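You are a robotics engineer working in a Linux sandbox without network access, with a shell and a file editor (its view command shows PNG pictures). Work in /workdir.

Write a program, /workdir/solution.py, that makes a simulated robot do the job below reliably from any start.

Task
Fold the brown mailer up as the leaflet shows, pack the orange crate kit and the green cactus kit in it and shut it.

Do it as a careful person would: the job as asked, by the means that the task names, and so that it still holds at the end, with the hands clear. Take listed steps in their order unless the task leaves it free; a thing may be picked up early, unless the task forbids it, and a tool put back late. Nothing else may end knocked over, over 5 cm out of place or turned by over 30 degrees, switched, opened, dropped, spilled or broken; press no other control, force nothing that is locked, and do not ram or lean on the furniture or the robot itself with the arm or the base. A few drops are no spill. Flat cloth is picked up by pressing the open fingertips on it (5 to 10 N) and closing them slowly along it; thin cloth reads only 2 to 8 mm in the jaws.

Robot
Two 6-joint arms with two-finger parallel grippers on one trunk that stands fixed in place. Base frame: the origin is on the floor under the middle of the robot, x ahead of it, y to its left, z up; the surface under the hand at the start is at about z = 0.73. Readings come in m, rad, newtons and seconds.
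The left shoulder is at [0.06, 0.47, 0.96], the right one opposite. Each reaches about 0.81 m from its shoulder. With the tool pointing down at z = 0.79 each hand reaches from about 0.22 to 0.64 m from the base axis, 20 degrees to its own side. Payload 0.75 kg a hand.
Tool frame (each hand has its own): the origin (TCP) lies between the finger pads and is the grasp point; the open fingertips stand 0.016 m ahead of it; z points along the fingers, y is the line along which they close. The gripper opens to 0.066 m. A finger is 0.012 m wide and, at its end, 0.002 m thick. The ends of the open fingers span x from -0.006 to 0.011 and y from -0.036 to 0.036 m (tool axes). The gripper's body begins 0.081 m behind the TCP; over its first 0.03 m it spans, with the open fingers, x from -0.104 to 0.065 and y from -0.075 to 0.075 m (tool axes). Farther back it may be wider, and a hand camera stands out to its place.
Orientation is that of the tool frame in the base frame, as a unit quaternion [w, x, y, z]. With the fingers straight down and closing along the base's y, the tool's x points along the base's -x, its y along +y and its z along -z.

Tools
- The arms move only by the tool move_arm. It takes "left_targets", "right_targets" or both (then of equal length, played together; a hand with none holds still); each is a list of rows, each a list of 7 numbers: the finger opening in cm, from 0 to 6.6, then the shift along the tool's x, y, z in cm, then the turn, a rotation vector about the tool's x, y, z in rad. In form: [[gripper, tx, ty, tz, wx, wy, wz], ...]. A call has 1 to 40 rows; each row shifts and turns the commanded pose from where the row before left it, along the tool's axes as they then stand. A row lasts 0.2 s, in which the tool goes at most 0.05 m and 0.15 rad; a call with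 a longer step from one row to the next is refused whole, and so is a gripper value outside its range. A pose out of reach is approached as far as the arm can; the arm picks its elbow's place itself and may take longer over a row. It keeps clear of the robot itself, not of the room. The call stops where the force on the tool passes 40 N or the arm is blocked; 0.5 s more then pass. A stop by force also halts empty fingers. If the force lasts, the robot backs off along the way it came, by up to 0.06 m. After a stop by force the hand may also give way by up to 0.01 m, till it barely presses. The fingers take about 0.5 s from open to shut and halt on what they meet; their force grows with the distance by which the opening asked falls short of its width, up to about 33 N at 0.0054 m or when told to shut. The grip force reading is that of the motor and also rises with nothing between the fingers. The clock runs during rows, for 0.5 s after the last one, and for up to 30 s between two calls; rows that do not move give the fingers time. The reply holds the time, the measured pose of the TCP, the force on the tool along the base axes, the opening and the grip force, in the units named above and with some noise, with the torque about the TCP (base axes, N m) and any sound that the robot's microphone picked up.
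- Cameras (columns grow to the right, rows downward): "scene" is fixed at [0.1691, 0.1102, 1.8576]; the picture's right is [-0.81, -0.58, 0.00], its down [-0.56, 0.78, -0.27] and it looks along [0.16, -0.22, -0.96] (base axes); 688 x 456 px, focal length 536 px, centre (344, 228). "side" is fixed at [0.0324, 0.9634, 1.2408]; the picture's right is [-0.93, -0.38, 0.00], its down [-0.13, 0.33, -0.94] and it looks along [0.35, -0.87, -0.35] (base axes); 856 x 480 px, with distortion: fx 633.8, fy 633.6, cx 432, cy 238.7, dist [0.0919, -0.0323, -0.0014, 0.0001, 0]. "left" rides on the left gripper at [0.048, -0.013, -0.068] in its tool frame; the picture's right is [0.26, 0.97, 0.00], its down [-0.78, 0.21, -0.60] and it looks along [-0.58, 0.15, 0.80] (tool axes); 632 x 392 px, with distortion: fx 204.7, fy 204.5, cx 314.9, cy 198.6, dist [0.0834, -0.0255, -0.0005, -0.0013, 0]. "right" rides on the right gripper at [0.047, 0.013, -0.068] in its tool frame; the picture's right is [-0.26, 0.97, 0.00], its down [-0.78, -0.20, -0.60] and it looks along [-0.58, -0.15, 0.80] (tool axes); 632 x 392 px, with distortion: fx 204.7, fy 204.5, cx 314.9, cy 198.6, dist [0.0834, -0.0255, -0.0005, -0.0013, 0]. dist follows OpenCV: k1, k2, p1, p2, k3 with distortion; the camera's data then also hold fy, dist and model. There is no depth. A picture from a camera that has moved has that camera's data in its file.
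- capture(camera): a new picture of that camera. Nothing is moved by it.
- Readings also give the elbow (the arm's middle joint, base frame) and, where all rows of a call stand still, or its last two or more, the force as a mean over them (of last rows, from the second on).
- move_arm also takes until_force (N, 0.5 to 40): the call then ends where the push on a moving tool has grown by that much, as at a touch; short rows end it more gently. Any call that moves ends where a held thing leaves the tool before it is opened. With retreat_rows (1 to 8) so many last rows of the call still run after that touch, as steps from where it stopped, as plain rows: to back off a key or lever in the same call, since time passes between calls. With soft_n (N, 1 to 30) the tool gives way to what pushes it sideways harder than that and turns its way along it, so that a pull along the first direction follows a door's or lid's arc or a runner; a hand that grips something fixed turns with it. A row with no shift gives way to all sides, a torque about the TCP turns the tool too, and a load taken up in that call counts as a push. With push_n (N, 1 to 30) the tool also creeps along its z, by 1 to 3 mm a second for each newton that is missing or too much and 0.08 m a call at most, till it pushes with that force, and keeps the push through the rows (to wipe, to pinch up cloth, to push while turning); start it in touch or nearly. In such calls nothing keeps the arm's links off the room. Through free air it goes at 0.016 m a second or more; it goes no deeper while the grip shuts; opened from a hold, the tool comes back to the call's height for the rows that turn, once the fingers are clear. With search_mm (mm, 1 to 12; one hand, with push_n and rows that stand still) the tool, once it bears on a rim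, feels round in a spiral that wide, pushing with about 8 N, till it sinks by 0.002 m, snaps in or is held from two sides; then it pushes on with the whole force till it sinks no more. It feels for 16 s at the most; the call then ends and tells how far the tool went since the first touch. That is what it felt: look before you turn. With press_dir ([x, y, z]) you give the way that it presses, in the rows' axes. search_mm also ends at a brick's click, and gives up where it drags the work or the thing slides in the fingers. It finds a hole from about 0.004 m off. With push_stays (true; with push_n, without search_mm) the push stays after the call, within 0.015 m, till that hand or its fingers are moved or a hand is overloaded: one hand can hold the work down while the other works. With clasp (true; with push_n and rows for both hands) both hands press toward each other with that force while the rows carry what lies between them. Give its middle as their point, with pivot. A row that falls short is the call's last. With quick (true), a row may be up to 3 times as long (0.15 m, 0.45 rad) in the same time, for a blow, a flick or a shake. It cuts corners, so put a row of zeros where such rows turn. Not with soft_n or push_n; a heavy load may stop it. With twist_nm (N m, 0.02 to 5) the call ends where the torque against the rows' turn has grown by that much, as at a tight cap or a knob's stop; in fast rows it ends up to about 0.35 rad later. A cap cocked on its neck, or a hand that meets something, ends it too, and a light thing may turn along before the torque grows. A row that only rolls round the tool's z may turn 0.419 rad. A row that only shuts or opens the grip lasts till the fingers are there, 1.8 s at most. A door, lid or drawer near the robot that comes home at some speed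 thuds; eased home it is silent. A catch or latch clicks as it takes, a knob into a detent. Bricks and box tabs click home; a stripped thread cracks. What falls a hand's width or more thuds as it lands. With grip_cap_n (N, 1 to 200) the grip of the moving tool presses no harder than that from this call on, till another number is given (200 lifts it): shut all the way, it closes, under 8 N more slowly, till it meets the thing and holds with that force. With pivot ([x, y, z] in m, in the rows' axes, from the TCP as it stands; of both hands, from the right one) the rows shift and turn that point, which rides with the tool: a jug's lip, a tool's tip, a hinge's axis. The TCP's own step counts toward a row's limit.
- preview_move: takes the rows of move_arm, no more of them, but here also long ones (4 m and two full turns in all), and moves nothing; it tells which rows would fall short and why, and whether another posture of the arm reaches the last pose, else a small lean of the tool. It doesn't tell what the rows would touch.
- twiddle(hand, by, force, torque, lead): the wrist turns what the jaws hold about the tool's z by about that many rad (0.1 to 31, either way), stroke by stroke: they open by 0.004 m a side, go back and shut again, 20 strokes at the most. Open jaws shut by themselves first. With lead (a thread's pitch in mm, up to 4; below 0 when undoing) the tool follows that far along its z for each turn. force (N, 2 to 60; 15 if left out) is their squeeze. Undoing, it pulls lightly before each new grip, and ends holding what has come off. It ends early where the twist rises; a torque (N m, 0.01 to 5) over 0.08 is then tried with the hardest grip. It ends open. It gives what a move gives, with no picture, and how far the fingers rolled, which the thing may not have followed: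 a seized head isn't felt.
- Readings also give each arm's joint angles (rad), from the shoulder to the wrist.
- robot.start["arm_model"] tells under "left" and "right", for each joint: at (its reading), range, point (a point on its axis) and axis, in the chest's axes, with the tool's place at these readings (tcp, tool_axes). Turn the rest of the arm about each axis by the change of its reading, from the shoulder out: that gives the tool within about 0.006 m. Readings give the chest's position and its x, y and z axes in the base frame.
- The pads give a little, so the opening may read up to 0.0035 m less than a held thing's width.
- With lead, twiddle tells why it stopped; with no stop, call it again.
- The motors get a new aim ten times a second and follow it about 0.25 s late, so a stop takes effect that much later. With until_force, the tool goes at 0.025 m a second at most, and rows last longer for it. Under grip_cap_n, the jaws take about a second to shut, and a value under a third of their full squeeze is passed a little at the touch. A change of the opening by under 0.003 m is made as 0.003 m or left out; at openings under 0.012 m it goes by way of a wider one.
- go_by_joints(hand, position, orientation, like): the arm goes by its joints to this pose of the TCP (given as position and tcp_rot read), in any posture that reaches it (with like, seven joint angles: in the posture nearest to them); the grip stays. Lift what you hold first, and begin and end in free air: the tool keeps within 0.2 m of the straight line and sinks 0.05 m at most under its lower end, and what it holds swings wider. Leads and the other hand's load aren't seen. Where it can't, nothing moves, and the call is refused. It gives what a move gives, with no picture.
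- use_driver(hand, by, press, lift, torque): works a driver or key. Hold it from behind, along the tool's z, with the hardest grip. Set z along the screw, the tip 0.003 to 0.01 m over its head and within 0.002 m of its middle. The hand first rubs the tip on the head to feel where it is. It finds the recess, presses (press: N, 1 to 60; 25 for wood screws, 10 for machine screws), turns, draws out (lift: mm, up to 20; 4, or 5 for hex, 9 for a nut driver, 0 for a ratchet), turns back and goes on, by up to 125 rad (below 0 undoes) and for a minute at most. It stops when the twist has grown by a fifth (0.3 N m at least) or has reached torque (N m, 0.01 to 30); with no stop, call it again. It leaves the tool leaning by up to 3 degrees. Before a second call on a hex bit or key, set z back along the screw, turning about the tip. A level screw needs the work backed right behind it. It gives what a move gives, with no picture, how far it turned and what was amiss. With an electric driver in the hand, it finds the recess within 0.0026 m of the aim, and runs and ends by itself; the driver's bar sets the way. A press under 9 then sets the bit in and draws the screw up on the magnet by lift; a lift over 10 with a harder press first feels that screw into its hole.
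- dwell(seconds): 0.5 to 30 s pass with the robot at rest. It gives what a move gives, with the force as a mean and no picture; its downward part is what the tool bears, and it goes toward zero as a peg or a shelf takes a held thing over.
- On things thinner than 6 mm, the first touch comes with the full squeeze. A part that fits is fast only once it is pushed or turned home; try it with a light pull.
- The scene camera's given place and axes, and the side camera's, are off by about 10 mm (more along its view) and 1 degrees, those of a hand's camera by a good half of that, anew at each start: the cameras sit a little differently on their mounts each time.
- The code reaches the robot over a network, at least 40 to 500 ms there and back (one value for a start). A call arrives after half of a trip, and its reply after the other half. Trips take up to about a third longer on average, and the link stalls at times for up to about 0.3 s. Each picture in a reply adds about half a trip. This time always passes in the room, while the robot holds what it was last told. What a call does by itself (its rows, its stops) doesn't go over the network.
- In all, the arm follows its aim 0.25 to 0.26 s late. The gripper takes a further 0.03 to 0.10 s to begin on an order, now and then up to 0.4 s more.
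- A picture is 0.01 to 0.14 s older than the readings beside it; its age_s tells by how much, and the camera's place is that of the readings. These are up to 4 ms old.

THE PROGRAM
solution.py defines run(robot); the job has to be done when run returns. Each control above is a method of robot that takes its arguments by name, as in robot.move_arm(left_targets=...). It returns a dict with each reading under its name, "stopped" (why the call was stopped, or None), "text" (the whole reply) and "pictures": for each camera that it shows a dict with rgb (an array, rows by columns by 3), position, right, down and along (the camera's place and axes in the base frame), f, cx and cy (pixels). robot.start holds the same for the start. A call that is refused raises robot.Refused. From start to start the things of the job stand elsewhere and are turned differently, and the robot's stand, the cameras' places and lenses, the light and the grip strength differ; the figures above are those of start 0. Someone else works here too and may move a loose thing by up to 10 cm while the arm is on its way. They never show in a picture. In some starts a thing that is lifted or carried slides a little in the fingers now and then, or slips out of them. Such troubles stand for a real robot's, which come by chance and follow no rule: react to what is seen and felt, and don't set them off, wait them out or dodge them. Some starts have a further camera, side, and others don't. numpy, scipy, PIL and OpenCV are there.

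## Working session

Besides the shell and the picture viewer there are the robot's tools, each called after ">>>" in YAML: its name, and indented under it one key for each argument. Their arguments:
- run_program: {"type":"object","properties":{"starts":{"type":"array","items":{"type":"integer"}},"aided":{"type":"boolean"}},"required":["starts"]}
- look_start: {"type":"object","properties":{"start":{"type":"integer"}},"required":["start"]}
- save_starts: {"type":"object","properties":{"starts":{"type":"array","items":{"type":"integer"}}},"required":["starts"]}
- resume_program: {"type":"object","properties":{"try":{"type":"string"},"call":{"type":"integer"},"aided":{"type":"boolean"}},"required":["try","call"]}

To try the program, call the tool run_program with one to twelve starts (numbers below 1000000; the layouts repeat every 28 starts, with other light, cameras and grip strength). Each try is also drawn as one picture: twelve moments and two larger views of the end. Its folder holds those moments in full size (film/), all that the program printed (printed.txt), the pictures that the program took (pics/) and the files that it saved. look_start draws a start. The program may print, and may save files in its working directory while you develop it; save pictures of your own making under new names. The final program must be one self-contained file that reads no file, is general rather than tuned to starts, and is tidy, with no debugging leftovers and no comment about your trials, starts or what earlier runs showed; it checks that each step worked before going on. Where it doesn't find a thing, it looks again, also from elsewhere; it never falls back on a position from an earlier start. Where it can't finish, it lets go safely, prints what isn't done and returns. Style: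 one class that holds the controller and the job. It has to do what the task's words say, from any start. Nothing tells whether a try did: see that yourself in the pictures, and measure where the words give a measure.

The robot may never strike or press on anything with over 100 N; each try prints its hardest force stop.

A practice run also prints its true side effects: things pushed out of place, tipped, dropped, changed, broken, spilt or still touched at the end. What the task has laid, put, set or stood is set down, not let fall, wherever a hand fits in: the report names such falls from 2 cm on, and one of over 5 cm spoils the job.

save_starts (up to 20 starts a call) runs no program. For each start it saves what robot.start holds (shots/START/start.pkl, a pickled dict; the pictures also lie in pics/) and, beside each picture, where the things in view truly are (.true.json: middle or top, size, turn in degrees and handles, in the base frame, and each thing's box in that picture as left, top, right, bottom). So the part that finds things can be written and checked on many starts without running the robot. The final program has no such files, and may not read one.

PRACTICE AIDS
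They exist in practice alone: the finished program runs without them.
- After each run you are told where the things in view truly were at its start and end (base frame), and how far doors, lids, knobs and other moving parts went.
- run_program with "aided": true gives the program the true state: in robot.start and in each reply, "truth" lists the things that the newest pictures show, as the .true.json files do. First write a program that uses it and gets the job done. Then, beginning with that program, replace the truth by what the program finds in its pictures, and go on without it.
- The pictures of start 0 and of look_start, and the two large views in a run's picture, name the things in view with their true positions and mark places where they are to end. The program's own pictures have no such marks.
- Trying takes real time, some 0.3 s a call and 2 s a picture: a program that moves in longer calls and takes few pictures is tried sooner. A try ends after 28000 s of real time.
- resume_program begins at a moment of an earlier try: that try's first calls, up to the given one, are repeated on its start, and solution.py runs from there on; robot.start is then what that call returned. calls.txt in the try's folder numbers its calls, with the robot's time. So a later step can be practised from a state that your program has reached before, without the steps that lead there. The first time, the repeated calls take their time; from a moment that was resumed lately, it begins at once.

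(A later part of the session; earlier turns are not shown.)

```bash
cd /workdir; ls; ls src dev runs | head -120; wc -l src/*.py dev/*.py
```

```text
dev
pics
runs
shots
solution.py
src
start0
tmp
dev:
L
__pycache__
build.py
core.py
dbg.py
exp1.py
exp2.py
exp3.py
exp4.py
exp5.py
exp6.py
exp7.py
exp8.py
exp9.py
flat.py
geo.py
kin.py
lib.py
mock.py
tile.py

runs:
003_start6
004_start6
005_start6
006_start6
007_start6
008_start6
009_start34
009_start6
009_start62
010_start118
010_start34
010_start6
010_start62
010_start90
011_start18
011_start21
011_start23
011_start6
012_start105
012_start21
012_start49
012_start77
013_start77
014_start77
015_start105
015_start49
015_start77
016_start105
016_start49
016_start77
017_start49
017_start77
018_start21
019_start49
019_start77
020_start49
021_start77
022_start77
023_start77
024_start77
025_start49
025_start77
026_start49
027_start49
028_start49
029_start49
030_start49
031_start49
032_start49
033_start49
034_start49
035_start49
036_start49
037_start49
038_start49
039_start49

src:
a_base.py
b_mailer.py
c_vision.py
l_init.py
m_motion.py
n_seeing.py
o_hands.py
   107 src/a_base.py
    98 src/b_mailer.py
   129 src/c_vision.py
     8 src/l_init.py
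    92 src/m_motion.py
   109 src/n_seeing.py
    82 src/o_hands.py
    13 dev/build.py
   633 dev/core.py
    65 dev/dbg.py
    59 dev/exp1.py
    52 dev/exp2.py
    63 dev/exp3.py
    77 dev/exp4.py
   117 dev/exp5.py
   151 dev/exp6.py
    58 dev/exp7.py
    44 dev/exp8.py
    48 dev/exp9.py
    71 dev/flat.py
   137 dev/geo.py
    16 dev/kin.py
   143 dev/lib.py
    10 dev/mock.py
    18 dev/tile.py
  2400 total
```

```bash
cd /workdir; cat src/a_base.py src/b_mailer.py src/l_init.py src/m_motion.py src/o_hands.py
```

```text
import cv2
import numpy as np
from scipy.spatial.transform import Rotation

inv = np.linalg.inv
norm = np.linalg.norm
rad = np.radians

HANDS = ("left", "right")
SIDE = {"left": -1, "right": 1}      # which end of the mailer a hand works at
TABLE = 0.73

# The arm: link lengths, and how its soft joints give and stick.
UPPER_ARM, FOREARM, HAND, UPPER_ARM_BEND = 0.3058, 0.3, 0.1998, 0.1974
FINGERTIP = np.array([0.003, 0.0, 0.0163])                      # from the TCP
GIVE = 1 / np.array([43.0, 265.0, 227.0, 78.0, 37.0, 10.4])     # rad per N m
STICK = np.array([5.5, 11.0, 9.0, 0.0, 4.0, 0.0]) / 1000        # rad
OPEN = 0.066


def rot(vector):
    return cv2.Rodrigues(np.array(vector, float))[0]


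def rotvec(matrix):
    return Rotation.from_matrix(matrix).as_rotvec()


def turn(axis, degrees):
    """Rotation about x, y or z (axis 0, 1 or 2)."""
    return rot(np.eye(3)[axis] * rad(degrees))


def facing(azimuth, slope, roll):
    """A tool that points toward an azimuth and down by a slope. At roll 0 its camera is underneath."""
    return turn(2, azimuth) @ turn(1, 90 + slope) @ turn(2, roll)


def pose(position=(0, 0, 0), rotation=np.eye(3)):
    result = np.eye(4)
    result[:3, :3], result[:3, 3] = rotation, position
    return result


def nudge(six):
    return pose(six[:3], rot(six[3:]))


def apply(frame, points):
    return np.asarray(points) @ frame[:3, :3].T + frame[:3, 3]


def shifted(frame, by):
    return pose(frame[:3, 3] + by, frame[:3, :3])


def between(a, b, share):
    swing = rotvec(a[:3, :3].T @ b[:3, :3])
    return pose(a[:3, 3] + share * (b - a)[:3, 3], a[:3, :3] @ rot(share * swing))


def apart(a, b):
    """Distance and angle between two poses."""
    return norm((b - a)[:3, 3]), norm(rotvec(a[:3, :3].T @ b[:3, :3]))


def unit(vector):
    return np.asarray(vector, float) / norm(vector)


def mm(*values):
    return np.array(values, float) / 1000


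def wrap(angle):
    return (angle + np.pi) % (2 * np.pi) - np.pi


def forward(q):
    """Pose of the fingertips' middle, from the shoulder, and its position Jacobian."""
    waist = rot([0, 0, q[0]])
    elbow = waist @ rot([0, q[1] + UPPER_ARM_BEND, 0]) @ [0, 0, UPPER_ARM]
    fore = waist @ rot([0, q[1] + q[2], 0])
    wrist = elbow + fore[:, 2] * FOREARM
    rolled = fore @ rot([0, 0, q[3]])
    tool = rolled @ rot([0, q[4], 0]) @ rot([0, 0, q[5]])
    tip = wrist + tool @ (FINGERTIP + [0, 0, HAND])
    axes = [waist[:, 2], waist[:, 1], waist[:, 1], fore[:, 2], rolled[:, 1], tool[:, 2]]
    levers = tip - np.array([np.zeros(3), np.zeros(3), elbow, wrist, wrist, wrist])
    return pose(tip, tool), np.cross(axes, levers).T


def inverse(tip, near):
    """Joint angles that give this fingertip pose, with the wrist as near to `near` as can be."""
    tool = tip[:3, :3]
    wrist = tip[:3, 3] - tool @ (FINGERTIP + [0, 0, HAND])
    cosine = (wrist @ wrist - UPPER_ARM ** 2 - FOREARM ** 2) / (2 * UPPER_ARM * FOREARM)
    bend = np.arccos(np.clip(cosine, -1, 1))
    lean = np.arctan2(norm(wrist[:2]), wrist[2]) - np.arctan2(
        FOREARM * np.sin(bend), UPPER_ARM + FOREARM * np.cos(bend))
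    waist = np.arctan2(wrist[1], wrist[0])
    m = (rot([0, 0, waist]) @ rot([0, lean + bend, 0])).T @ tool
    angles = np.array([np.arctan2(m[1, 2], m[0, 2]), np.arccos(np.clip(m[2, 2], -1, 1)),
                       np.arctan2(m[2, 1], -m[2, 0])])
    flipped = wrap(angles * [1, -1, 1] + [np.pi, 0, np.pi])
    best = min(angles, flipped, key=lambda a: np.abs(a - near[3:]).sum())
    return np.r_[waist, lean - UPPER_ARM_BEND, bend + UPPER_ARM_BEND, best]
# The mailer's own frame lies under the middle of its floor: x to the right, y to the lid.
# A panel: the panel it hangs on, a point and the axis of its crease, its outline in the flat blank (mm).
def mirrored(half):
    return half + [(-x, y) for x, y in half[::-1]]


def make_panels():
    panels = {
        "floor": (None, (0, 0), (0, 0), mirrored([(88, -56.5), (88, 56.5)])),
        "front": ("floor", (0, -56.5), (-1, 0),
                  mirrored([(3, -109.5), (8, -112), (11, -120), (85, -120), (85, -56.5)])),
        "back": ("floor", (0, 56.5), (1, 0), mirrored([(85, 56.5), (85, 119.5)])),
        "lid": ("back", (0, 119.5), (1, 0), mirrored([(76.5, 119.5), (76.5, 229.5)])),
        "tuck": ("lid", (0, 229.5), (1, 0),
                 mirrored([(73, 229.5), (73, 264), (71, 274), (66, 280), (60, 284), (51, 286)])),
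    }
    ear = [(85, 59.5), (134, 59.5), (138, 64), (138, 101), (113, 115), (85, 117)]
    wing = [(76.5, 122), (90, 124), (100, 130), (112, 142), (122, 154), (132, 169), (132, 203), (76.5, 222)]
    for hand, side in SIDE.items():
        for name, parent, outline in (
                ("outer", "floor", [(88, -57), (151, -57), (151, 57), (88, 57)]),
                ("top", hand + " outer", [(151, -53.5), (158, -53.5), (158, 53.5), (151, 53.5)]),
                ("inner", hand + " top", [(158, -53.5), (220, -50.5), (220, 50.5), (158, 53.5)]),
                ("front ear", "front", [(x, -y) for x, y in ear]),
                ("back ear", "back", ear),
                ("wing", "lid", wing)):
            panels[f"{hand} {name}"] = (parent, (side * outline[0][0], 0), (0, -side),
                                        [(side * x, y) for x, y in outline])
    return panels


PANELS = make_panels()
CARD = 0.003


def own(hand, name):
    """A panel's full name: of a pair, the one on this hand's side."""
    return name if name in PANELS else f"{hand} {name}"


def panel_frames(fold):
    """For each panel, the map from the flat blank to where the crease angles (degrees) put it."""
    frames = {}
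    for name, (parent, point, axis, _) in PANELS.items():
        crease = mm(*point, 1.5)
        swing = pose(crease, rot(np.r_[axis, 0] * rad(fold.get(name, 0)))) @ pose(-crease)
        frames[name] = frames[parent] @ swing if parent else np.eye(4)
    return frames


def folded(name, point, fold):
    """Where a point of a panel (mm, in the flat blank) goes with these crease angles."""
    return apply(panel_frames(fold)[name], np.divide(point, 1000)) * 1000


def corners(name, height=CARD):
    outline = np.array(PANELS[name][3]) / 1000
    return np.c_[outline, np.full(len(outline), height)]


# The flat blank as it looks from above, on a grid.
CELL = 0.0015
GRID = np.dstack(np.meshgrid(np.arange(-170, 171) * CELL, np.arange(-100, 214) * CELL, CARD))


def painted(outlines):
    """Share of each grid cell that these outlines (mm) cover."""
    fine = 4
    image = np.zeros((GRID.shape[0] * fine, GRID.shape[1] * fine), np.uint8)
    for outline in outlines:
        cells = (np.array(outline) / 1000 - GRID[0, 0, :2]) / CELL
        cv2.fillPoly(image, [np.round((cells * fine + (fine - 1) / 2) * 16).astype(np.int32)], 255, shift=4)
    return cv2.resize(image, GRID.shape[1::-1], interpolation=cv2.INTER_AREA).astype(np.float32) / 255


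def blur(image, sigma):
    return cv2.GaussianBlur(image, (0, 0), sigma)


def make_template():
    """Pinkness and brightness of the blank: card is pinker than wood, creases and slots are dark."""
    def bar(x0, x1, y0, y1):
        return [(x0, y0), (x1, y0), (x1, y1), (x0, y1)]

    creases = [bar(-half, half, y - 2, y + 2) for half, y in ((88, -56.5), (88, 56.5), (77, 119.5), (73, 229.5))]
    slots, slits = [], []
    for s in (-1, 1):
        creases += [bar(s * x - 2, s * x + 2, y0, y1) for x, y0, y1 in (
            (88, -57, 57), (151, -55, 55), (158, -54, 54), (85, 59, 118), (85, -118, -59), (76.5, 122, 222))]
        for t in (-1, 1):
            slots.append(bar(s * 78.7, s * 83.3, t * 18, t * 42))
            slits.append(bar(s * 86, s * 135, t * 57.3, t * 59.2))
    card = painted([panel[3] for panel in PANELS.values()] + slits)
    crease = blur(painted(creases), 1)
    return card + 0.5 * crease, -0.12 * crease - 0.5 * painted(slots + slits)


TEMPLATE = make_template()
class Init:
    def __init__(self, robot):
        self.robot = robot
        self.heard = ""
        self.state = np.zeros(len(SPREAD))
        self.spread = np.diag(SPREAD ** 2)
        self.fold = {}
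        self.setup_arms()
class Motion:
    def setup_arms(self):
        self.readings = self.robot.start
        model = self.readings["arm_model"]
        self.shoulder = {h: pose(np.add(self.readings["chest position"], model[h]["point"][1])) for h in HANDS}
        self.joints = {h: np.array([0, 0, 1.5, 0, 1.0, 0]) for h in HANDS}
        self.trail = {h: np.array([STICK, -STICK]) for h in HANDS}    # behind the aim, either way
        self.way = {h: np.zeros(6) for h in HANDS}
        self.note(self.readings)
        self.aim = {h: self.read_tcp(h) for h in HANDS}
        self.goal = {h: (self.tip(h), OPEN, np.zeros(3)) for h in HANDS}
        self.planned = dict(self.joints)

    def note(self, reply):
        self.readings = reply
        for h in HANDS:
            self.joints[h] = inverse(inv(self.shoulder[h]) @ self.read_tcp(h) @ pose(FINGERTIP), self.joints[h])

    def read_tcp(self, hand):
        w, x, y, z = self.readings[hand + "_tcp_rot"]
        return pose(self.readings[hand + "_position"], Rotation.from_quat([x, y, z, w]).as_matrix())

    def tip(self, hand, joints=None, state=None):
        """Where the fingertips' middle truly is."""
        offset, stand, _ = (self.state if state is None else state)[PART[hand]].reshape(3, 6)
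        return self.shoulder[hand] @ nudge(stand) @ forward((self.joints[hand] if joints is None else joints) + offset)[0]

    def sampled(self, hand, keys, speed, spin):
        """The way through the key frames (pose, opening, force), cut into rows."""
        rows, last = [], self.goal[hand]
        for key in keys:
            key = key if isinstance(key, tuple) else (key,)
            frame = key[0]
            gap = key[1] if len(key) > 1 and key[1] is not None else last[1]
            force = np.array(key[2], float) if len(key) > 2 else np.zeros(3)
            distance, angle = apart(last[0], frame)
            count = int(np.ceil(max(distance / speed / 0.2, angle / spin / 0.2, norm(force - last[2]) / 8, 0.5)))
            for share in np.arange(1, count + 1) / count:
                rows.append((between(last[0], frame, share), last[1] + share * (gap - last[1]),
                             last[2] + share * (force - last[2])))
            last = (frame, gap, force)
        return rows

    def aims(self, hand, rows):
        """What to command so that the soft, sticking joints follow these rows."""
        shoulder, q, way = self.shoulder[hand], self.planned[hand], self.way[hand]
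        offset, stand, _ = self.state[PART[hand]].reshape(3, 6)
        for frame, gap, force in rows:
            wanted = inverse(inv(shoulder @ nudge(stand)) @ frame, q + offset) - offset
            load = GIVE * (forward(wanted)[1].T @ force)
            way = np.clip(way + wrap(wanted - q) / 0.002, -1, 1)
            q = wanted
            up, down = self.trail[hand]
            trail = (up + down) / 2 + way * (up - down) / 2
            yield shoulder @ forward(q + load + trail)[0] @ pose(-FINGERTIP), gap, q, way

    def move(self, speed=0.2, spin=0.65, rest=0, free=False, grip=None, **paths):
        """Plays the hands' paths together. Returns whether they were played in full."""
        rows = {h: self.sampled(h, p if isinstance(p, list) else [p], speed, spin) for h, p in paths.items()}
        count = max(map(len, rows.values())) + rest
        plans = {h: list(self.aims(h, r + r[-1:] * (count - len(r)))) for h, r in rows.items()}
        table = {h: [] for h in plans}
        for i in range(count):
            sizes = [apart(self.aim[h], plans[h][i][0]) for h in plans]
            parts = int(np.ceil(max(max(d / 0.049, a / 0.148, 0.5) for d, a in sizes)))
            for h in plans:
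                start, (end, gap, self.planned[h], self.way[h]) = self.aim[h], plans[h][i]
                for share in np.arange(1, parts + 1) / parts:
                    here = between(start, end, share)
                    step = inv(self.aim[h]) @ here
                    table[h].append(np.r_[np.clip(gap * 100, 0, 6.6), step[:3, 3] * 100, rotvec(step[:3, :3])].tolist())
                    self.aim[h] = here
        for h in plans:
            self.goal[h] = rows[h][-1]
        whole, options = True, {} if grip is None else {"grip_cap_n": grip}
        for i in range(0, len(next(iter(table.values()))), 40):
            reply = self.robot.move_arm(**{h + "_targets": t[i:i + 40] for h, t in table.items()}, **options)
            self.note(reply)
            self.heard += reply["text"]
            if reply["stopped"] or "short" in reply["text"] or "out of reach" in reply["text"]:
                whole = False
                break
        if not whole:
            for h in HANDS if reply["stopped"] else plans:
                self.aim[h], self.planned[h] = self.read_tcp(h), self.joints[h]
                self.goal[h] = (self.tip(h), self.goal[h][1], np.zeros(3))
        elif free:
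            for h in plans:
                _, _, q, way = plans[h][-1]
                error = np.clip(wrap(q - self.joints[h]), -0.01, 0.01) * (STICK > 0)
                self.trail[h] += 0.35 * error * np.array([way > 0.9, way < -0.9])
        return whole
class Hands:
    def spot(self, hand, point, azimuth=180, slope=90, roll=90):
        """A fingertip pose in the mailer's frame (mm, degrees), given for the right hand, mirrored for the left."""
        mirror = np.diag([SIDE[hand], 1, 1])
        return self.mailer() @ pose(mirror @ mm(*point), mirror @ facing(azimuth, slope, roll) @ np.diag([1, SIDE[hand], 1]))

    def toward(self, hand, vector):
        """A direction in the mailer's frame, given for the right hand, in base axes."""
        return self.mailer()[:3, :3] @ np.multiply(vector, [SIDE[hand], 1, 1])

    def route(self, hand, frames):
        """These poses, with more between them so that the wrist takes wide turns the way that its joints allow."""
        last, q = self.goal[hand][0], self.planned[hand]
        for frame in frames:
            end = inverse(inv(self.shoulder[hand]) @ frame, q)
            if apart(last, frame)[1] > 1.5:
                for share in (1 / 3, 2 / 3):
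                    yield pose(between(last, frame, share)[:3, 3], forward(q + share * (end - q))[0][:3, :3])
            yield frame
            last, q = frame, end

    def fly(self, gap=None, **goals):
        """A move through free air."""
        paths = {h: [(frame, gap) for frame in self.route(h, g if isinstance(g, list) else [g])]
                 for h, g in goals.items()}
        return self.move(speed=0.24, spin=0.72, free=True, **paths)

    def hold(self, hand, frame, force=16):
        """Presses the shut fingers on the card."""
        self.fly(gap=0, **{hand: shifted(frame, mm(0, 0, 25))})
        return self.move(speed=0.06, **{hand: [frame, (frame, 0, [0, 0, -force])]})

    def lift(self, *hands, by=60):
        """Takes the force off, then rises."""
        return self.move(speed=0.15, **{h: [self.goal[h][0], shifted(self.goal[h][0], mm(0, 0, by))] for h in hands})

    def drag(self, hand, by):
        """Slides the mailer under the hand that holds it."""
        frame, gap, force = self.goal[hand]
        start, end = self.tip(hand), shifted(frame, by)
        pull = force - 0.4 * force[2] * unit(by)
        self.move(speed=0.1, **{hand: [(frame, gap, pull), (end, gap, pull), (end, gap, force)]})
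        self.state[PART["mailer"]][:2] += (self.tip(hand) - start)[:2, 3]
        self.doubt(0.004, 2)

    def on(self, hand, name, point, change):
        """Where a point of a panel (mm, in the flat blank) goes if some creases change; all as for the right hand."""
        mirror = np.array([SIDE[hand], 1, 1])
        fold = self.fold | {own(hand, key): angle for key, angle in change.items()}
        return folded(own(hand, name), point * mirror, fold) * mirror

    def swinger(self, hand, name, place, roll, slope=79, pitch=0):
        """Makes key frames that put the outer pad's tip under a panel, at a radius and angle about its crease."""
        _, point, axis, _ = PANELS[own("right", name)]
        out = np.array([-axis[1], axis[0], 0])
        crease = np.r_[point + place * np.abs(axis), 0]
        azimuth = np.degrees(np.arctan2(-out[1], -out[0]))

        def key(radius, angle, height=0.0, push=0.0, gap=OPEN):
            root, tip = self.on(hand, name, crease + np.outer([0, radius], out), {name: angle})
            frame = self.spot(hand, tip + [0, 0, height], azimuth, slope, roll) @ pose(rotation=turn(1, pitch))
            across = frame[:3, 1] * np.sign(frame[2, 1])
            return shifted(frame, across * gap / 2), gap, self.toward(hand, push * unit(root - tip))
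        return key

    def pry(self, hand, holder, key, reach, degrees, squeeze=9):
        """Lifts a flat panel by its edge: the pad stands on the table, presses on the edge and swings up with it."""
        self.fly(gap=OPEN, **{hand: key(reach + 6, 0, 25)[0]})
        self.move(speed=0.04, **{hand: [key(reach + 6, 0, -2.5), key(reach + 1, 0, -2.5)]})
        frame, gap, force = self.goal[holder]

        def braced(*keys):
            return {hand: list(keys), holder: [(frame, gap, force - 0.8 * k[2] * [1, 1, 0]) for k in keys]}

        self.move(**braced(*[key(reach, 0, -2, push) for push in np.linspace(0, squeeze, 4)[1:]]))
        self.probe("pressed")
        self.move(**braced(*[key(reach, angle, 0, squeeze) for angle in np.linspace(5, degrees, int(degrees / 6))]))
        self.probe("pried")
        self.move(**braced(key(reach, degrees), key(reach + 10, degrees, 4), key(reach + 20, degrees, 8)))

    def probe(self, tag):
        pass
```

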